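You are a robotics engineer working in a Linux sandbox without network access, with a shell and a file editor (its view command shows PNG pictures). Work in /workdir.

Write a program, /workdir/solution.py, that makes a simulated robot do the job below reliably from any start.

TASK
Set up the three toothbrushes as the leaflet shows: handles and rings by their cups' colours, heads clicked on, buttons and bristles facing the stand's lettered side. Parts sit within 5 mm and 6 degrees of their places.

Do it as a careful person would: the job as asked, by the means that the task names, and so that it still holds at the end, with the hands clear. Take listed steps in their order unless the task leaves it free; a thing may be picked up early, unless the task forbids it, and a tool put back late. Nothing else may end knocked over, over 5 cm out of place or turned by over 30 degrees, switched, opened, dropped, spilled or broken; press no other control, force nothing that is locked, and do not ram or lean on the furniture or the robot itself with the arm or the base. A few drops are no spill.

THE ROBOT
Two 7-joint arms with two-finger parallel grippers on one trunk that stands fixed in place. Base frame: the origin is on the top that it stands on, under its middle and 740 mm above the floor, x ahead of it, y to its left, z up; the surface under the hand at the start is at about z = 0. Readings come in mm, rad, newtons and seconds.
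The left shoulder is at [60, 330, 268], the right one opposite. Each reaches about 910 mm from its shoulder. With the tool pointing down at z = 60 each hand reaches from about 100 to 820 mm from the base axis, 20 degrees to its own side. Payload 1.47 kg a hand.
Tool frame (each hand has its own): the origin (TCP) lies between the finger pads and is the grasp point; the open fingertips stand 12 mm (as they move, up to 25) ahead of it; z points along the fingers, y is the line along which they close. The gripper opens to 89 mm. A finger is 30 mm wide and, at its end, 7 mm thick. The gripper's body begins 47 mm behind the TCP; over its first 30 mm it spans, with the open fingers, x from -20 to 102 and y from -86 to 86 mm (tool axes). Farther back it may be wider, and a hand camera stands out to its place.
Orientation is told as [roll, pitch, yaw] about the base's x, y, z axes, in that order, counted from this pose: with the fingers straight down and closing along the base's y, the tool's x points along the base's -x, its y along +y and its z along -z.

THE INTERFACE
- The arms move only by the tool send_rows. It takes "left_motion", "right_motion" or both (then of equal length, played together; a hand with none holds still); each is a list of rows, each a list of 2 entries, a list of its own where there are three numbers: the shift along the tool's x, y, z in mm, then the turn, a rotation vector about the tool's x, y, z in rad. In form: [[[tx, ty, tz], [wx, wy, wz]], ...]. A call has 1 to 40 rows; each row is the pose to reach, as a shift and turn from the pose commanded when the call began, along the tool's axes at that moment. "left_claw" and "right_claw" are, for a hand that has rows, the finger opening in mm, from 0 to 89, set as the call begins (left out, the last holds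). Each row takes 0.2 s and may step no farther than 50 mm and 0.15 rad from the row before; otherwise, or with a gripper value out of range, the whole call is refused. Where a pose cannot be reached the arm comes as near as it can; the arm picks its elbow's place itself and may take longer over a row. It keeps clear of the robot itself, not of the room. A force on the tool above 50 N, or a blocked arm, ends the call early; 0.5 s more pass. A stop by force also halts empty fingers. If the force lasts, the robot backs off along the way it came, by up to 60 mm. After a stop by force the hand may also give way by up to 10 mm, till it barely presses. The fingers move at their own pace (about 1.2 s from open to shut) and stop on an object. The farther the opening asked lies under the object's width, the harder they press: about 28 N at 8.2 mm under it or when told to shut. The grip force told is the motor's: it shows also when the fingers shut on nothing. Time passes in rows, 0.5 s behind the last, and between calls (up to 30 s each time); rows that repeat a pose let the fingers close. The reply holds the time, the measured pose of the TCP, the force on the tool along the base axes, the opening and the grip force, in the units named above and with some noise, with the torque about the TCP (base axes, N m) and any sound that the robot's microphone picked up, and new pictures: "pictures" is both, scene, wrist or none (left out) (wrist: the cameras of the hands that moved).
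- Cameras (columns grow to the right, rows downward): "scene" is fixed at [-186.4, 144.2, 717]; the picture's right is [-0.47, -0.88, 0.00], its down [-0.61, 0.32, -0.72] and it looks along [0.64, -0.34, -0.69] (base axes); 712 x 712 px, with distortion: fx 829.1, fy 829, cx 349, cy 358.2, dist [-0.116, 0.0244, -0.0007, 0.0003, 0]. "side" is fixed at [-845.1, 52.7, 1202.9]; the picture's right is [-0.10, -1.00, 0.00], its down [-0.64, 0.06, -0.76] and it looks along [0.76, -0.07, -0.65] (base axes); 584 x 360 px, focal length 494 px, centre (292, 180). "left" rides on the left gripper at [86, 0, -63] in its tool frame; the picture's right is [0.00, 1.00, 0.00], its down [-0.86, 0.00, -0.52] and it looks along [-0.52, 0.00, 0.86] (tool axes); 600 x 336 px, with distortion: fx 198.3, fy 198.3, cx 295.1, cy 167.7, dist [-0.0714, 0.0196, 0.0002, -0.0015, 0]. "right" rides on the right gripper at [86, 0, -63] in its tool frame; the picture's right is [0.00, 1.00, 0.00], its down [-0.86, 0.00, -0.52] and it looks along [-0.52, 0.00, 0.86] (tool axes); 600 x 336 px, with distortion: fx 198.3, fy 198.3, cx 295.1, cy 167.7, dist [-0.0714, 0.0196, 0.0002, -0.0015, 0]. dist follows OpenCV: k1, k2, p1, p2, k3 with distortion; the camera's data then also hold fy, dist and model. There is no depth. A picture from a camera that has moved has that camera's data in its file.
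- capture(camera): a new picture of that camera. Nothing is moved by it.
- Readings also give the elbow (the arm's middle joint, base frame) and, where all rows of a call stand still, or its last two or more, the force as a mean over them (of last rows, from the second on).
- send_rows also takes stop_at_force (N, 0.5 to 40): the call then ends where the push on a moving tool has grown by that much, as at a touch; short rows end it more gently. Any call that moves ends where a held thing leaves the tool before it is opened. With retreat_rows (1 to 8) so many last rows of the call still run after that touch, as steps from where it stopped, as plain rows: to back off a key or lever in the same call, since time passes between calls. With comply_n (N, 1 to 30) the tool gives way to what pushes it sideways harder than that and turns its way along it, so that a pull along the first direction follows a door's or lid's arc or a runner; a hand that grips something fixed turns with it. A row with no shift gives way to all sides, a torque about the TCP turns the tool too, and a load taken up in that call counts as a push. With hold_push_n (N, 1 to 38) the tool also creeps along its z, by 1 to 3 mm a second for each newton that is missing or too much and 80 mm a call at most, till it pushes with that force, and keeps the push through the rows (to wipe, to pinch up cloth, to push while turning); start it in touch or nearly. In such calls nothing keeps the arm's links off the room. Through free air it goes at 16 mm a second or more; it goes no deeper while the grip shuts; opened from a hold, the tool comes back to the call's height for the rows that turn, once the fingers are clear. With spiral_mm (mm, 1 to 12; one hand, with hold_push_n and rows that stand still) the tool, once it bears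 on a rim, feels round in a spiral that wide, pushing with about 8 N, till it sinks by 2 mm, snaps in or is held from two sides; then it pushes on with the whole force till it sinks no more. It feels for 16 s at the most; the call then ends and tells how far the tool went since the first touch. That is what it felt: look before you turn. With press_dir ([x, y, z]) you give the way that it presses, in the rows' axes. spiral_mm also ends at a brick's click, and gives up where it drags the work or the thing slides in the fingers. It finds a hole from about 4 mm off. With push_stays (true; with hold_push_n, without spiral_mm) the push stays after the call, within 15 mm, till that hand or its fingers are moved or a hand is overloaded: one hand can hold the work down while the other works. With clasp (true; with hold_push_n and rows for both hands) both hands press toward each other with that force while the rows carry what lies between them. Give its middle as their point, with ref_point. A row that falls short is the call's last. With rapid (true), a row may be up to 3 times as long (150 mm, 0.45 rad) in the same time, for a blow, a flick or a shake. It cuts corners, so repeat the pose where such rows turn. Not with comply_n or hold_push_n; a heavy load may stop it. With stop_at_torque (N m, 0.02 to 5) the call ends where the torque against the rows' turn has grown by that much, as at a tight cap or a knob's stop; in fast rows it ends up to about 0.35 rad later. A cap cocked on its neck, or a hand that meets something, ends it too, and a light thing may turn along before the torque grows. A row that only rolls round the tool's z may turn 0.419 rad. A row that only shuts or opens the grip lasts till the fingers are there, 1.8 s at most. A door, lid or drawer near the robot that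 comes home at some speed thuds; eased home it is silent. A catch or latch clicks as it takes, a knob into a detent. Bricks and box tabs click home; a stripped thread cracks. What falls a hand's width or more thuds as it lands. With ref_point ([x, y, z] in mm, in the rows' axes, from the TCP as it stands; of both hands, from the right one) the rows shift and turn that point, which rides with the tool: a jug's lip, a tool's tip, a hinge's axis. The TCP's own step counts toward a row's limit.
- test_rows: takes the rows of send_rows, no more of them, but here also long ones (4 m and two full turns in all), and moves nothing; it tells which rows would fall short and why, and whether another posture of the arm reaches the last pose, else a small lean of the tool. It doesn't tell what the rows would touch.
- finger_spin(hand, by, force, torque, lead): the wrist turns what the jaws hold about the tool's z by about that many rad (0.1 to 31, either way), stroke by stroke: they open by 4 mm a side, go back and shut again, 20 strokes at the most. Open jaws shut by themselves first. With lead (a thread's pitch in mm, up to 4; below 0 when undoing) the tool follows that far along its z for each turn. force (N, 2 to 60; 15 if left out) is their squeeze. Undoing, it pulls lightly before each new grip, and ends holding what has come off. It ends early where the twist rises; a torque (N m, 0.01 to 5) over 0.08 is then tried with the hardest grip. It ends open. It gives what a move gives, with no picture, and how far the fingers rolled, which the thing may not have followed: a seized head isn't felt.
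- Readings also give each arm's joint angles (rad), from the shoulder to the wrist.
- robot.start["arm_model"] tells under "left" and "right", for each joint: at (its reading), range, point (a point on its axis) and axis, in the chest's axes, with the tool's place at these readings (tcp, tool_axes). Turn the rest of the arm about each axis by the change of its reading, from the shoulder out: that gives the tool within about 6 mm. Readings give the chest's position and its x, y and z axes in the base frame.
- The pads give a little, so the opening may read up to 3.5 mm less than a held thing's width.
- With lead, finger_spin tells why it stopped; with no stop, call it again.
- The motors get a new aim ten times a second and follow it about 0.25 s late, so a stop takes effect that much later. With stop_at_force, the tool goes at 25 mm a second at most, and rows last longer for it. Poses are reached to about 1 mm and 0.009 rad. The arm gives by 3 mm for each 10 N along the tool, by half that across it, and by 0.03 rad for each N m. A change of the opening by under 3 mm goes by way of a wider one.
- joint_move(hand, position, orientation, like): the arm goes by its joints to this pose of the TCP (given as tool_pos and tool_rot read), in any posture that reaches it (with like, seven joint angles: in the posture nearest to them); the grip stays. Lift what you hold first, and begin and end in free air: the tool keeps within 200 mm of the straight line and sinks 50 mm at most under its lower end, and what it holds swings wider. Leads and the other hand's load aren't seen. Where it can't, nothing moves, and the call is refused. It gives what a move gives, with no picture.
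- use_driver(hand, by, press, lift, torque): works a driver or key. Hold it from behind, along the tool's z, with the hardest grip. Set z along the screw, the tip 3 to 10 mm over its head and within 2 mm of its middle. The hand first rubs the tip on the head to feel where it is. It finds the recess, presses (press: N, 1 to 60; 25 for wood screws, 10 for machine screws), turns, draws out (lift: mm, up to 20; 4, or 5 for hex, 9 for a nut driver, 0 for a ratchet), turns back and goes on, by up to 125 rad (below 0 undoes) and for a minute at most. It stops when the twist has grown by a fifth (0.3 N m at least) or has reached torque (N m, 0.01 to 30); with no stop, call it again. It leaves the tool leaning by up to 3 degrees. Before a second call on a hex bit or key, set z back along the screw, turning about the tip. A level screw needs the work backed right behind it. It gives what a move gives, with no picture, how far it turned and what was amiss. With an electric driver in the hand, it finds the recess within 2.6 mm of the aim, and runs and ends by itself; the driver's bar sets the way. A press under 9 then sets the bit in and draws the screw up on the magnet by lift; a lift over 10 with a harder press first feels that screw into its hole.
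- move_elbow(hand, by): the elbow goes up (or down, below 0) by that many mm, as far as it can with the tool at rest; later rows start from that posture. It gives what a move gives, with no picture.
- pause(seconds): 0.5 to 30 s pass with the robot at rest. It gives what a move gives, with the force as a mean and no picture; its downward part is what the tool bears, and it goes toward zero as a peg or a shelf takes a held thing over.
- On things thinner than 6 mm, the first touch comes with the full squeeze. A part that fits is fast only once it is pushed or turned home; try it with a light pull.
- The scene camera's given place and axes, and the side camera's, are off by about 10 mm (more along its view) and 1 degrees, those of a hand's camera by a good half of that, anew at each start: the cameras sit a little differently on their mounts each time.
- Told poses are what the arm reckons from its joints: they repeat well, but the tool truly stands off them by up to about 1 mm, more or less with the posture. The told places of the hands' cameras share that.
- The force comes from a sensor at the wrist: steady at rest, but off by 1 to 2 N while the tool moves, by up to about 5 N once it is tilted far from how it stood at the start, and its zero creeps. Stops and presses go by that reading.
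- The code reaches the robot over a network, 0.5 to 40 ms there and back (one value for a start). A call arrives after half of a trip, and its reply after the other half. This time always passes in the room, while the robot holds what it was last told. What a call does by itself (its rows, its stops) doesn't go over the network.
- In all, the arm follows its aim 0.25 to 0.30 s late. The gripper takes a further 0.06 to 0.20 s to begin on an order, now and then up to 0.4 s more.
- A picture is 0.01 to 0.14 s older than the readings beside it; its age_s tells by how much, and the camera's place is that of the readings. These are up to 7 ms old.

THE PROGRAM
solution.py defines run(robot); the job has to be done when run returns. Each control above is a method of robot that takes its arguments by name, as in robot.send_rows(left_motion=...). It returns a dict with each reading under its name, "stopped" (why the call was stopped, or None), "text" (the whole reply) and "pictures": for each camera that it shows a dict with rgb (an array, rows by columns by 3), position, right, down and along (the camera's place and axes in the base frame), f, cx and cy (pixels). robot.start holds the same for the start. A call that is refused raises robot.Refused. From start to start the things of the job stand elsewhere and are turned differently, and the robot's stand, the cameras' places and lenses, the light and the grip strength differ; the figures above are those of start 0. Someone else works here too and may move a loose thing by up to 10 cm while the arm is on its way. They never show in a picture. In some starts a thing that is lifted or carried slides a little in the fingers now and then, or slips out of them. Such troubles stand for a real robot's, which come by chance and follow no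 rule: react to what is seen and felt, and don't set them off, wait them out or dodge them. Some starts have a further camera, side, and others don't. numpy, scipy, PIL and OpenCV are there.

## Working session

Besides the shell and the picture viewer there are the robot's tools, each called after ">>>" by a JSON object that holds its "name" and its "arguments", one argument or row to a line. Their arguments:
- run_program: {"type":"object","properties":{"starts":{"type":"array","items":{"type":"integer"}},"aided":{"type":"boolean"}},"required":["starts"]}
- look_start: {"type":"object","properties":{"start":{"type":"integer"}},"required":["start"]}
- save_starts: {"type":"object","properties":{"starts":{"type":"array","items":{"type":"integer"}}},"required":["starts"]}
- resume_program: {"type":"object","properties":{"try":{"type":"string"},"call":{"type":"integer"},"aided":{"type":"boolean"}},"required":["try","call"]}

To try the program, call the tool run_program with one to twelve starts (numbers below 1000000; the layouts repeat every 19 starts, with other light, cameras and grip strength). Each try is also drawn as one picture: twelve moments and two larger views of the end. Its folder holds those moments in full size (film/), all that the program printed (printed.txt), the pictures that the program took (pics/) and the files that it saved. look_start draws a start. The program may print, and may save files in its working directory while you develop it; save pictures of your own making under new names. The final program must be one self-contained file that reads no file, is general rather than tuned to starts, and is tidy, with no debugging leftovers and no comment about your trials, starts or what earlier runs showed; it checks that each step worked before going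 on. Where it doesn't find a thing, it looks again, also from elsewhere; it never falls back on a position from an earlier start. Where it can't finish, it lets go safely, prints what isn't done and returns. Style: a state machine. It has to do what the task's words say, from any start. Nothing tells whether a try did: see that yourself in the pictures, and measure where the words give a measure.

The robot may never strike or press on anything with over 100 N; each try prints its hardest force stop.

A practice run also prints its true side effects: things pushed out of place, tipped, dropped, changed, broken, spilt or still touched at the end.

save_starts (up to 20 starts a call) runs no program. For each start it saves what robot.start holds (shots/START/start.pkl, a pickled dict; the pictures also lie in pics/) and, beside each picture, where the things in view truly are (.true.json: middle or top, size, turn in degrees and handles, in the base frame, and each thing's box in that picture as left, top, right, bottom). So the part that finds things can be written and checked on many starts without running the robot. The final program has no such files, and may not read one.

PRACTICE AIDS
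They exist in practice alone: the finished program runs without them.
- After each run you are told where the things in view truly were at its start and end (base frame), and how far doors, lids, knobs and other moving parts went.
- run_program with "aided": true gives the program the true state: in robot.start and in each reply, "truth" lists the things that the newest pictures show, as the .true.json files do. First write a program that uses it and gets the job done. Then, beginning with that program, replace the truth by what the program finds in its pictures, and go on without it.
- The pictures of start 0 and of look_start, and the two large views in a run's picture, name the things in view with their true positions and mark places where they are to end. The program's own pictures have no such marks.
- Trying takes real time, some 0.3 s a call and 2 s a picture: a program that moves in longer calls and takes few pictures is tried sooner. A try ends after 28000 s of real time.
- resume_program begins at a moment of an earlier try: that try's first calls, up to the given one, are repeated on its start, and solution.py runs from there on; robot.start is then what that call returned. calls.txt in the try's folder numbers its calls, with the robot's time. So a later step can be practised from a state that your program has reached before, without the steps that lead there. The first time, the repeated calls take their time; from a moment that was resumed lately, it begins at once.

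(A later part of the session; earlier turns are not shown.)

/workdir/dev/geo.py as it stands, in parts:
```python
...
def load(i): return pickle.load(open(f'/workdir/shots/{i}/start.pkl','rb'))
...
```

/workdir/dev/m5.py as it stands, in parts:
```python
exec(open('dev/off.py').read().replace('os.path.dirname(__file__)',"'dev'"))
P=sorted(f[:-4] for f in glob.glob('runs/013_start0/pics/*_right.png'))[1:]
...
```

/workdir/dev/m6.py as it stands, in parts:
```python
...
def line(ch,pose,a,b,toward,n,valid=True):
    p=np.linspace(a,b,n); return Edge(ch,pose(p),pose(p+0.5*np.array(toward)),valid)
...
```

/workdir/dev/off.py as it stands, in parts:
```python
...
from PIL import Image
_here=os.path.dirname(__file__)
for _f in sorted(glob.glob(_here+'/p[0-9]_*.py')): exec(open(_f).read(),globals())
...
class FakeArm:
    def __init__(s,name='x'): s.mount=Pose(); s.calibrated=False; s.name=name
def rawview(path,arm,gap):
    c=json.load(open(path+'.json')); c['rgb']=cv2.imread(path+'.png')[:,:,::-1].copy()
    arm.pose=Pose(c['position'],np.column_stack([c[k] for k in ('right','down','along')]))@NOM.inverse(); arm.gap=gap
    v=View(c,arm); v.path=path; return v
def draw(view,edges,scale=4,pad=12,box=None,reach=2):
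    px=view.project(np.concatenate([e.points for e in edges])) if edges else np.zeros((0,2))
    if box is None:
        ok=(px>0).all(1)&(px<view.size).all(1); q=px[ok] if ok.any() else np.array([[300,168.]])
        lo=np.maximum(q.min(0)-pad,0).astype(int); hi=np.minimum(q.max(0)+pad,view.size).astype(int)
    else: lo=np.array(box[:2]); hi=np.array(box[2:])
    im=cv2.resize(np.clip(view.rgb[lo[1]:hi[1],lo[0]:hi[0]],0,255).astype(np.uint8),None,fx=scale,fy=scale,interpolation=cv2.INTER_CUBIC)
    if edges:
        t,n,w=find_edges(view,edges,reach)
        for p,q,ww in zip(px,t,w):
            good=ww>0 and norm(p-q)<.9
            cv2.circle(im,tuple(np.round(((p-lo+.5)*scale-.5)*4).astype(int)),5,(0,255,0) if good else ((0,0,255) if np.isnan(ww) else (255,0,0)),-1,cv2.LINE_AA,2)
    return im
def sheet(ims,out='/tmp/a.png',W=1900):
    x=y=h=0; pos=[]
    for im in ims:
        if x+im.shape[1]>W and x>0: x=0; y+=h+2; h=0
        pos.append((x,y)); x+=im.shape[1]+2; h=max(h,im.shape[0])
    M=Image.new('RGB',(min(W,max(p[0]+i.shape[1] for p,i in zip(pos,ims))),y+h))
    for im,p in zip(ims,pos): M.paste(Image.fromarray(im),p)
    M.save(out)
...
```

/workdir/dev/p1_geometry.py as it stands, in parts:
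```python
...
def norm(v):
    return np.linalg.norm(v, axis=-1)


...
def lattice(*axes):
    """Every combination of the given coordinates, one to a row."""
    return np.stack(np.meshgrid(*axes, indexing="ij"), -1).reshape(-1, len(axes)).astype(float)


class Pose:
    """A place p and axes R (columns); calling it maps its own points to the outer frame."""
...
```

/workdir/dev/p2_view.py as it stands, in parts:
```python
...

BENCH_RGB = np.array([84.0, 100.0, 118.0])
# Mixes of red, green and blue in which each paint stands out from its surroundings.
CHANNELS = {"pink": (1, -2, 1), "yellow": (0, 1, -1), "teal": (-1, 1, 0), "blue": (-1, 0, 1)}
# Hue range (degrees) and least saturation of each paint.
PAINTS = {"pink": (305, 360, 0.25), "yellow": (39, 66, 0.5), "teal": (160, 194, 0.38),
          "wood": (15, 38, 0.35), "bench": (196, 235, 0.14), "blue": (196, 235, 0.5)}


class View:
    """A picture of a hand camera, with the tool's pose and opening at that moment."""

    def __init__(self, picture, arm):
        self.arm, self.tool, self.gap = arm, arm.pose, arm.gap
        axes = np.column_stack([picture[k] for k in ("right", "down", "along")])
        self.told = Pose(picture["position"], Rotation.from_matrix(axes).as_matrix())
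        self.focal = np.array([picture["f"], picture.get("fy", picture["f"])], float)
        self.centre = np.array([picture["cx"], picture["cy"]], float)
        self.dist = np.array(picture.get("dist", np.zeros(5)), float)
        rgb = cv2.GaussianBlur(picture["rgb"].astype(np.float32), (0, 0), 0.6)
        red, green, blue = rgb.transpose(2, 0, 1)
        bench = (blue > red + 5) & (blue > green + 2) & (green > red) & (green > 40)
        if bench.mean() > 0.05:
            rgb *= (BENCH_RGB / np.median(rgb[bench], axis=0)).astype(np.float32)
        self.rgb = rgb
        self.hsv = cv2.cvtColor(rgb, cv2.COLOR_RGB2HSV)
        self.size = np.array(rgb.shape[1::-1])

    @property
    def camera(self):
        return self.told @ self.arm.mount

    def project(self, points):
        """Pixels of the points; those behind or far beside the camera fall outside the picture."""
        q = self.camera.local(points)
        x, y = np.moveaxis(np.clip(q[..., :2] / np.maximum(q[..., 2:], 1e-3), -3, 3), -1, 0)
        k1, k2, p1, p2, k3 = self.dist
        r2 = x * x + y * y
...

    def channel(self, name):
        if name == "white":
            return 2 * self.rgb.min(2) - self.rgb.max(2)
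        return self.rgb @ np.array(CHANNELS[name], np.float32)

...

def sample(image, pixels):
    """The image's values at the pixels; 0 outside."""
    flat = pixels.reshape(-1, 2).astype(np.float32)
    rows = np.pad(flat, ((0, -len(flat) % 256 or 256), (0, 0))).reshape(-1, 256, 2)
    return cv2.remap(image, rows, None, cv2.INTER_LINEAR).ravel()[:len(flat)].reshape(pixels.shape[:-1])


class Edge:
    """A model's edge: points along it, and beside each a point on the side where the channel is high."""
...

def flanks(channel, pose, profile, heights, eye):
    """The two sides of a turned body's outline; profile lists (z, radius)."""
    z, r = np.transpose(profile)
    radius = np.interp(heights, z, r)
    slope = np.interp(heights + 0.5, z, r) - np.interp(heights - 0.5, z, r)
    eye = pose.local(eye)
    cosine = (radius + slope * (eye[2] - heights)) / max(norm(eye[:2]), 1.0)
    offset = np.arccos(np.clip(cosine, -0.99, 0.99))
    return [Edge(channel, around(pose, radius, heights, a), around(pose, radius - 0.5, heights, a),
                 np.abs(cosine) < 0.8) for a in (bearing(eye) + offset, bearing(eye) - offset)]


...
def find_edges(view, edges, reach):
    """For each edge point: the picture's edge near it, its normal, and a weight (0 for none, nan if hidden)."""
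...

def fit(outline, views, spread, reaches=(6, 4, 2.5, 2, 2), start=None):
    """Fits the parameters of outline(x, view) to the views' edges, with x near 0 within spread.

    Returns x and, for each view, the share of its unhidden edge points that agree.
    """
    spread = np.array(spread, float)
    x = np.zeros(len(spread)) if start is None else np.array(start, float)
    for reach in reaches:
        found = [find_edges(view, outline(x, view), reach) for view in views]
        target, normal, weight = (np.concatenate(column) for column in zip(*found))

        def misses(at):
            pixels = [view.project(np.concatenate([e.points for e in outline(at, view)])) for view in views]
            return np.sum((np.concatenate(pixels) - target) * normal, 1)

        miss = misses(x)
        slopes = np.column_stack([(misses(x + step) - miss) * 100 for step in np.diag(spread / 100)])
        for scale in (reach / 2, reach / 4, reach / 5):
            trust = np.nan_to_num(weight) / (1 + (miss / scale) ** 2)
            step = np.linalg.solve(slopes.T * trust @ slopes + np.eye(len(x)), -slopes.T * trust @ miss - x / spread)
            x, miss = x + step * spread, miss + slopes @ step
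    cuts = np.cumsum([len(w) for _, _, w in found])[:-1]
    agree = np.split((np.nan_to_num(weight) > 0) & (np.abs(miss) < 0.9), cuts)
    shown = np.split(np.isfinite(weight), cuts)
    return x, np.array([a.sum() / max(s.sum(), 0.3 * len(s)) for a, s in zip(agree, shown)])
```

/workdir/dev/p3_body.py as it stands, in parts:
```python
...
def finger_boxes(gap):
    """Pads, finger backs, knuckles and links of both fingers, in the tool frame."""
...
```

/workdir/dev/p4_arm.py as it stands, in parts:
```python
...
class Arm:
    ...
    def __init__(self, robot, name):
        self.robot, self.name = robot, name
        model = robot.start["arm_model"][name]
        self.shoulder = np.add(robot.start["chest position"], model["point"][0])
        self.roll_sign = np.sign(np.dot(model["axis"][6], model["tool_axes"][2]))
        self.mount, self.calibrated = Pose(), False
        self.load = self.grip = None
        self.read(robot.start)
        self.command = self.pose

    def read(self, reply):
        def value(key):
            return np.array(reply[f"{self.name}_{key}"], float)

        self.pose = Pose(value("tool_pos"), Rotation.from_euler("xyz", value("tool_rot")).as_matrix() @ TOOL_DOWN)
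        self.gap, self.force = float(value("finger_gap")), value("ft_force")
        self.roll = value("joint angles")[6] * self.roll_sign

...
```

View /tmp/a.png

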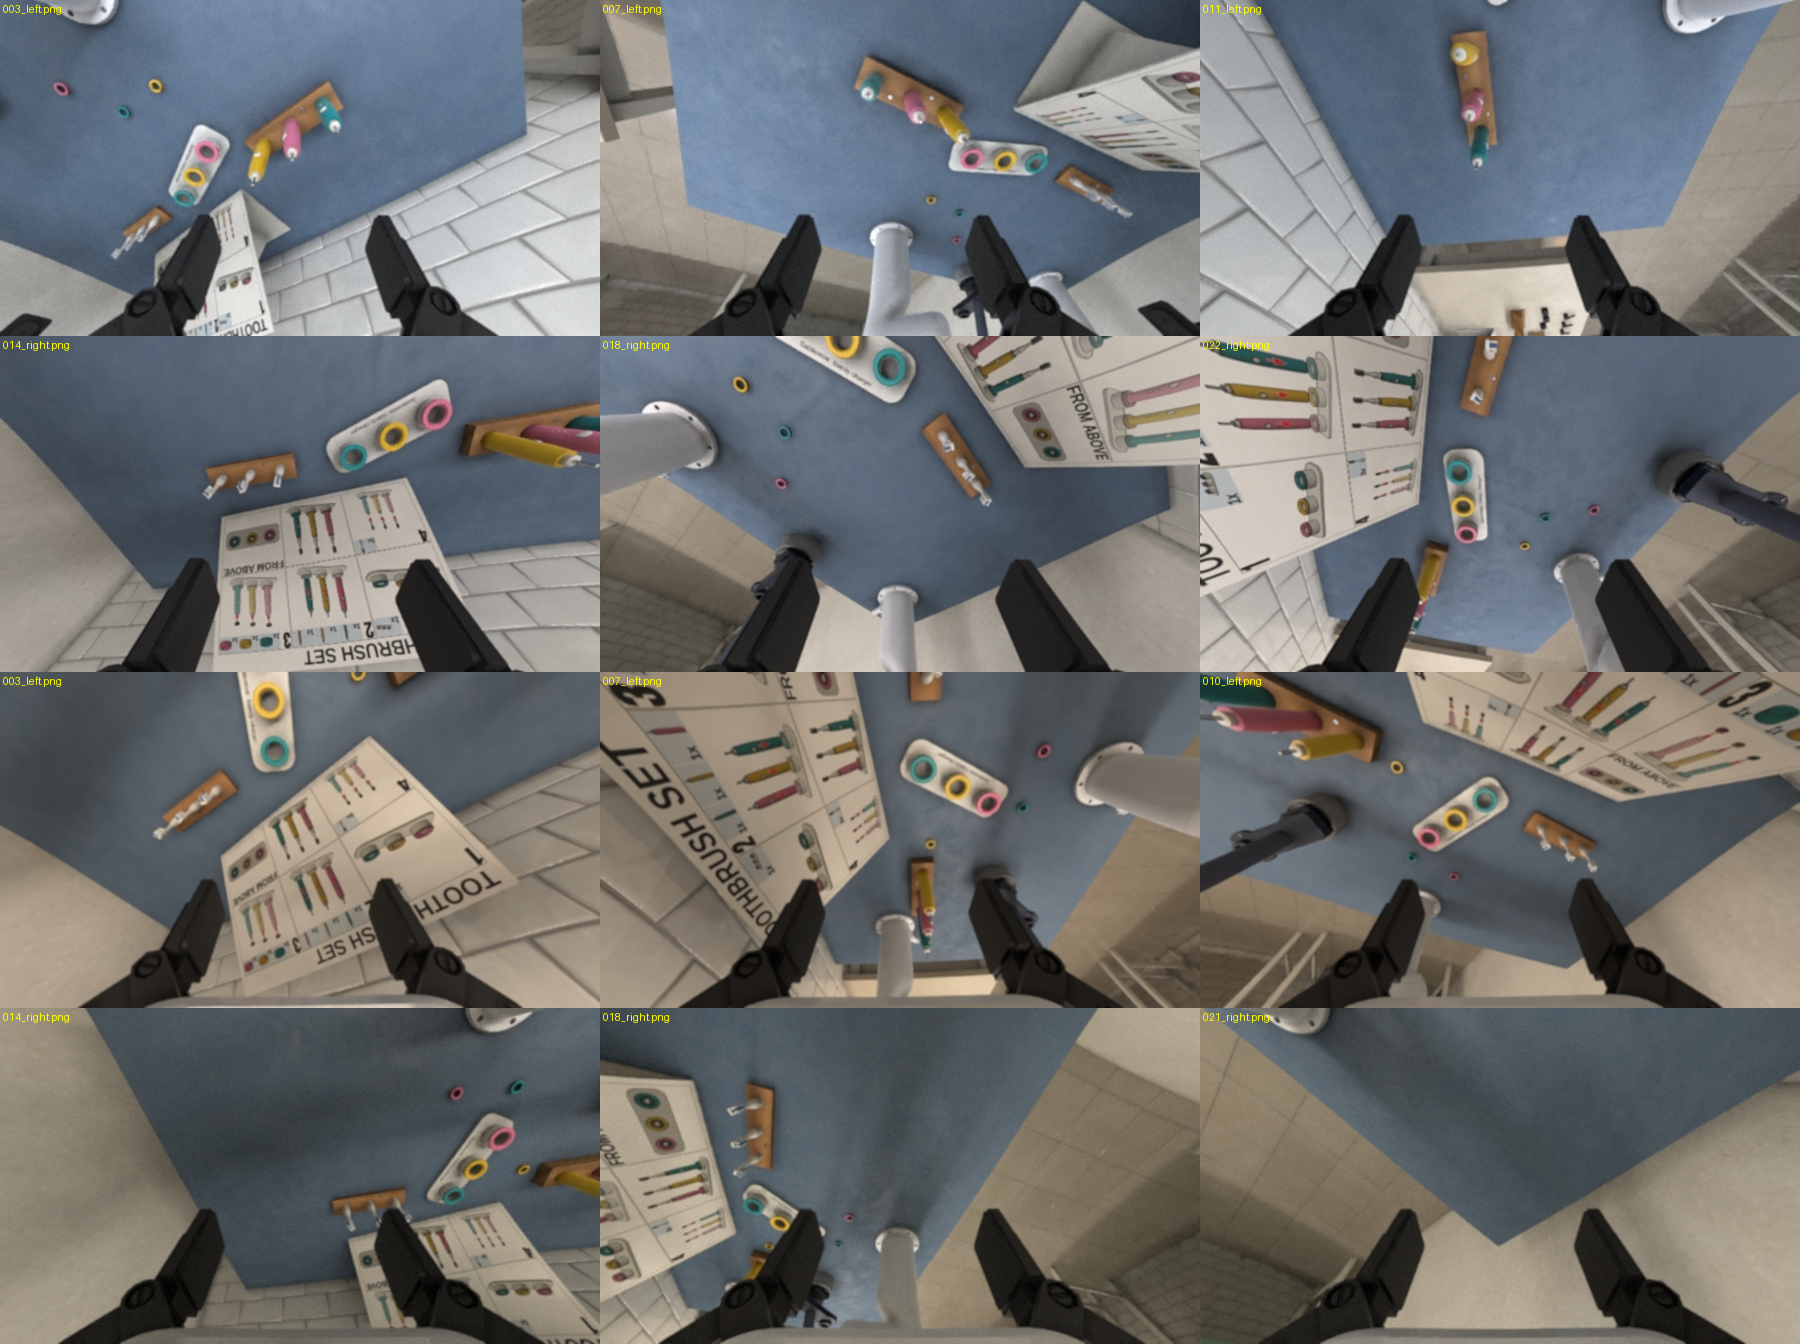

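```bash
cd /workdir; python3 - <<'EOF'
s=open('dev/p2_view.py').read()
a=s.index('BENCH_RGB = '); b=s.index('    @property\n    def camera')
s=s[:a]+'''BENCH_RGB = np.array([84.0, 100.0, 118.0])
# Mixes of red, green and blue in which each paint stands out from its surroundings.
CHANNELS = {"pink": (1, -2, 1), "yellow": (0, 1, -1), "teal": (-1, 1, 0), "blue": (-1, 0, 1)}
# Ranges of hue (degrees), saturation and value of each paint.
PAINTS = {"pink": ((305, 0.25, 45), (360, 1, 999)), "yellow": ((39, 0.5, 45), (66, 1, 999)),
          "teal": ((160, 0.38, 45), (194, 1, 999)), "blue": ((196, 0.47, 45), (235, 1, 999)),
          "wood": ((12, 0.38, 45), (38, 1, 999)), "bench": ((192, 0.17, 45), (235, 0.5, 190)),
          "white": ((0, 0, 105), (360, 0.17, 999)), "grey": ((0, 0, 60), (360, 0.24, 999))}


class View:
    """A picture of a hand camera, with the tool's pose and opening at that moment."""

    def __init__(self, picture, arm):
        self.arm, self.tool, self.gap = arm, arm.pose, arm.gap
        axes = np.column_stack([picture[k] for k in ("right", "down", "along")])
        self.told = Pose(picture["position"], Rotation.from_matrix(axes).as_matrix())
        self.focal = np.array([picture["f"], picture.get("fy", picture["f"])], float)
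        self.centre = np.array([picture["cx"], picture["cy"]], float)
        self.dist = np.array(picture.get("dist", np.zeros(5)), float)
        rgb = cv2.GaussianBlur(picture["rgb"].astype(np.float32), (0, 0), 0.6)
        red, green, blue = rgb.transpose(2, 0, 1)
        bench = (blue > 1.15 * red) & (blue > green + 2) & (green > red) & (green > 45)
        if bench.mean() > 0.05:
            arm.balance = BENCH_RGB / np.median(rgb[bench], axis=0)
        self.rgb = rgb * arm.balance.astype(np.float32)
        self.hsv = cv2.cvtColor(self.rgb, cv2.COLOR_RGB2HSV)

'''+s[b:]
a=s.index('    def channel(self'); b=s.index('def sample(')
s=s[:a]+'''    def ground(self, pixels, z):
        """Where the pixels' rays meet the level z; rays too flat for that are left out."""
        rays, eye = self.rays(pixels), self.camera.p
        rays = rays[rays[:, 2] < -0.3]
        return eye + rays * (z - eye[2]) / rays[:, 2:]

    def channel(self, name):
        if name == "white":
            return 2 * self.rgb.min(2) - self.rgb.max(2)
        return 400 * (self.rgb @ np.array(CHANNELS[name], np.float32)) / (self.rgb.sum(2) + 60)

    def paint(self, name):
        """1 where the picture has this paint, else 0."""
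        return cv2.inRange(self.hsv, *PAINTS[name]).astype(np.float32) / 255

    def open_area(self):
        """1 where the hand's own fingers don't hide the scene."""
        area = np.ones(self.rgb.shape[:2], np.float32)
        for low, high in finger_boxes(self.gap):
            corners = self.project(self.tool(lattice(*zip(low, high))))
            cv2.fillConvexPoly(area, cv2.convexHull(np.round(corners).astype(np.int32)), 0)
        return area if self.arm.calibrated else cv2.erode(area, np.ones((31, 31)))

    def share(self, paint, points):
        """The share of each row of points that shows this paint; nan where many are hidden."""
        pixels = self.project(points)
        shown = sample(self.open_area(), pixels)
        share = np.sum(sample(self.paint(paint), pixels) * shown, -1) / np.maximum(shown.sum(-1), 1e-3)
        return np.where(shown.mean(-1) > 0.7, share, np.nan)

    def painted(self, paint, z, most=2500):
        """Places on the level z that show this paint."""
        pixels = np.argwhere(self.paint(paint) * self.open_area())[:, ::-1]
        return self.ground(pixels[::len(pixels) // most + 1], z) if len(pixels) else np.zeros((0, 3))


'''+s[b:]
s=s.replace('''def flanks(''','''def line(channel, pose, a, b, toward, count, valid=True):
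    """A straight edge from a to b in the pose's frame, painted toward that side."""
    points = np.linspace(a, b, count)
    return Edge(channel, pose(points), pose(points + 0.5 * np.array(toward)), valid)


def flanks(''')
a=s.index('def fit(')
s=s[:a]+'''def agreement(view, edges):
    """The share of the unhidden edge points that lie on an edge of the picture."""
    target, _, weight = find_edges(view, edges, 2)
    near = norm(target - view.project(np.concatenate([edge.points for edge in edges]))) < 1.0
    shown = np.isfinite(weight)
    return np.sum(near & (np.nan_to_num(weight) > 0)) / max(shown.sum(), 0.25 * len(shown))


def fit(outline, views, spread, reaches=(6, 4, 2.5, 2)):
    """The parameters x, near 0 within spread, that lay outline(x, view) on the views' edges."""
    spread = np.array(spread, float)
    x = np.zeros(len(spread))
    for reach in reaches:
        found = [find_edges(view, outline(x, view), reach) for view in views]
        target, normal, weight = (np.concatenate(column) for column in zip(*found))

        def misses(at):
            pixels = [view.project(np.concatenate([e.points for e in outline(at, view)])) for view in views]
            return np.sum((np.concatenate(pixels) - target) * normal, 1)

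        miss = misses(x)
        slopes = np.column_stack([(misses(x + step) - miss) * 100 for step in np.diag(spread / 100)])
        for scale in (reach / 2, reach / 4, reach / 5):
            trust = np.nan_to_num(weight) / (1 + (miss / scale) ** 2)
            step = np.linalg.solve(slopes.T * trust @ slopes + np.eye(len(x)), -slopes.T * trust @ miss - x / spread)
            x, miss = x + step * spread, miss + slopes @ step
    return x


def best_apart(scores, places, least, apart, most):
    """Indices of the best scores over least whose places lie apart from each other."""
    scores, chosen = np.nan_to_num(scores, nan=-1.0), []
    while len(chosen) < most and len(scores) and scores.max() > least:
        chosen.append(np.argmax(scores))
        scores = np.where(norm(places - places[chosen[-1]]) < apart, -1.0, scores)
    return chosen
'''
open('dev/p2_view.py','w').write(s)
s=open('dev/p4_arm.py').read()
s=s.replace("self.mount, self.calibrated = Pose(), False","self.mount, self.calibrated, self.balance = Pose(), False, np.ones(3)")
open('dev/p4_arm.py','w').write(s)
s=open('dev/off.py').read()
s=s.replace("s.calibrated=False;","s.calibrated=False; s.balance=np.ones(3);").replace("view.size","np.array([600,336])")
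s+='''
def survey_views(d):
    arms={n:FakeArm(n) for n in ('left','right')}
    P=[f[:-4] for f in sorted(glob.glob(d+'/pics/*.png')) if '000_' not in f]
    return [rawview(p,arms[p.split('_')[-1]],88.8) for p in P]
def truth(i):
    T={}
    for f in glob.glob(f'/workdir/shots/{i%19}/pics/*.true.json'):
        for t in json.load(open(f))['things']: T[(t['name'],tuple(t['centre']))]=t
    return list(T.values())
'''
open('dev/off.py','w').write(s)
EOF
cat > /tmp/t.py <<'EOF'
exec(open('dev/off.py').read().replace('os.path.dirname(__file__)',"'dev'"))
ims=[]
col={'bench':(40,60,110),'wood':(130,80,30),'white':(255,255,255),'pink':(255,80,200),'yellow':(255,230,0),'teal':(0,220,200),'blue':(0,0,255)}
for i in (5,2,10,4):
    V=survey_views(f'runs/014_start{i}')
    for v in (V[0],V[1],V[3]):
        im=np.zeros((336,600,3),np.uint8)
        for n,c in col.items(): im[v.paint(n)>0]=c
        ims.append(im)
sheet(ims)
EOF
python3 /tmp/t.py
```

```text
(no output)
```

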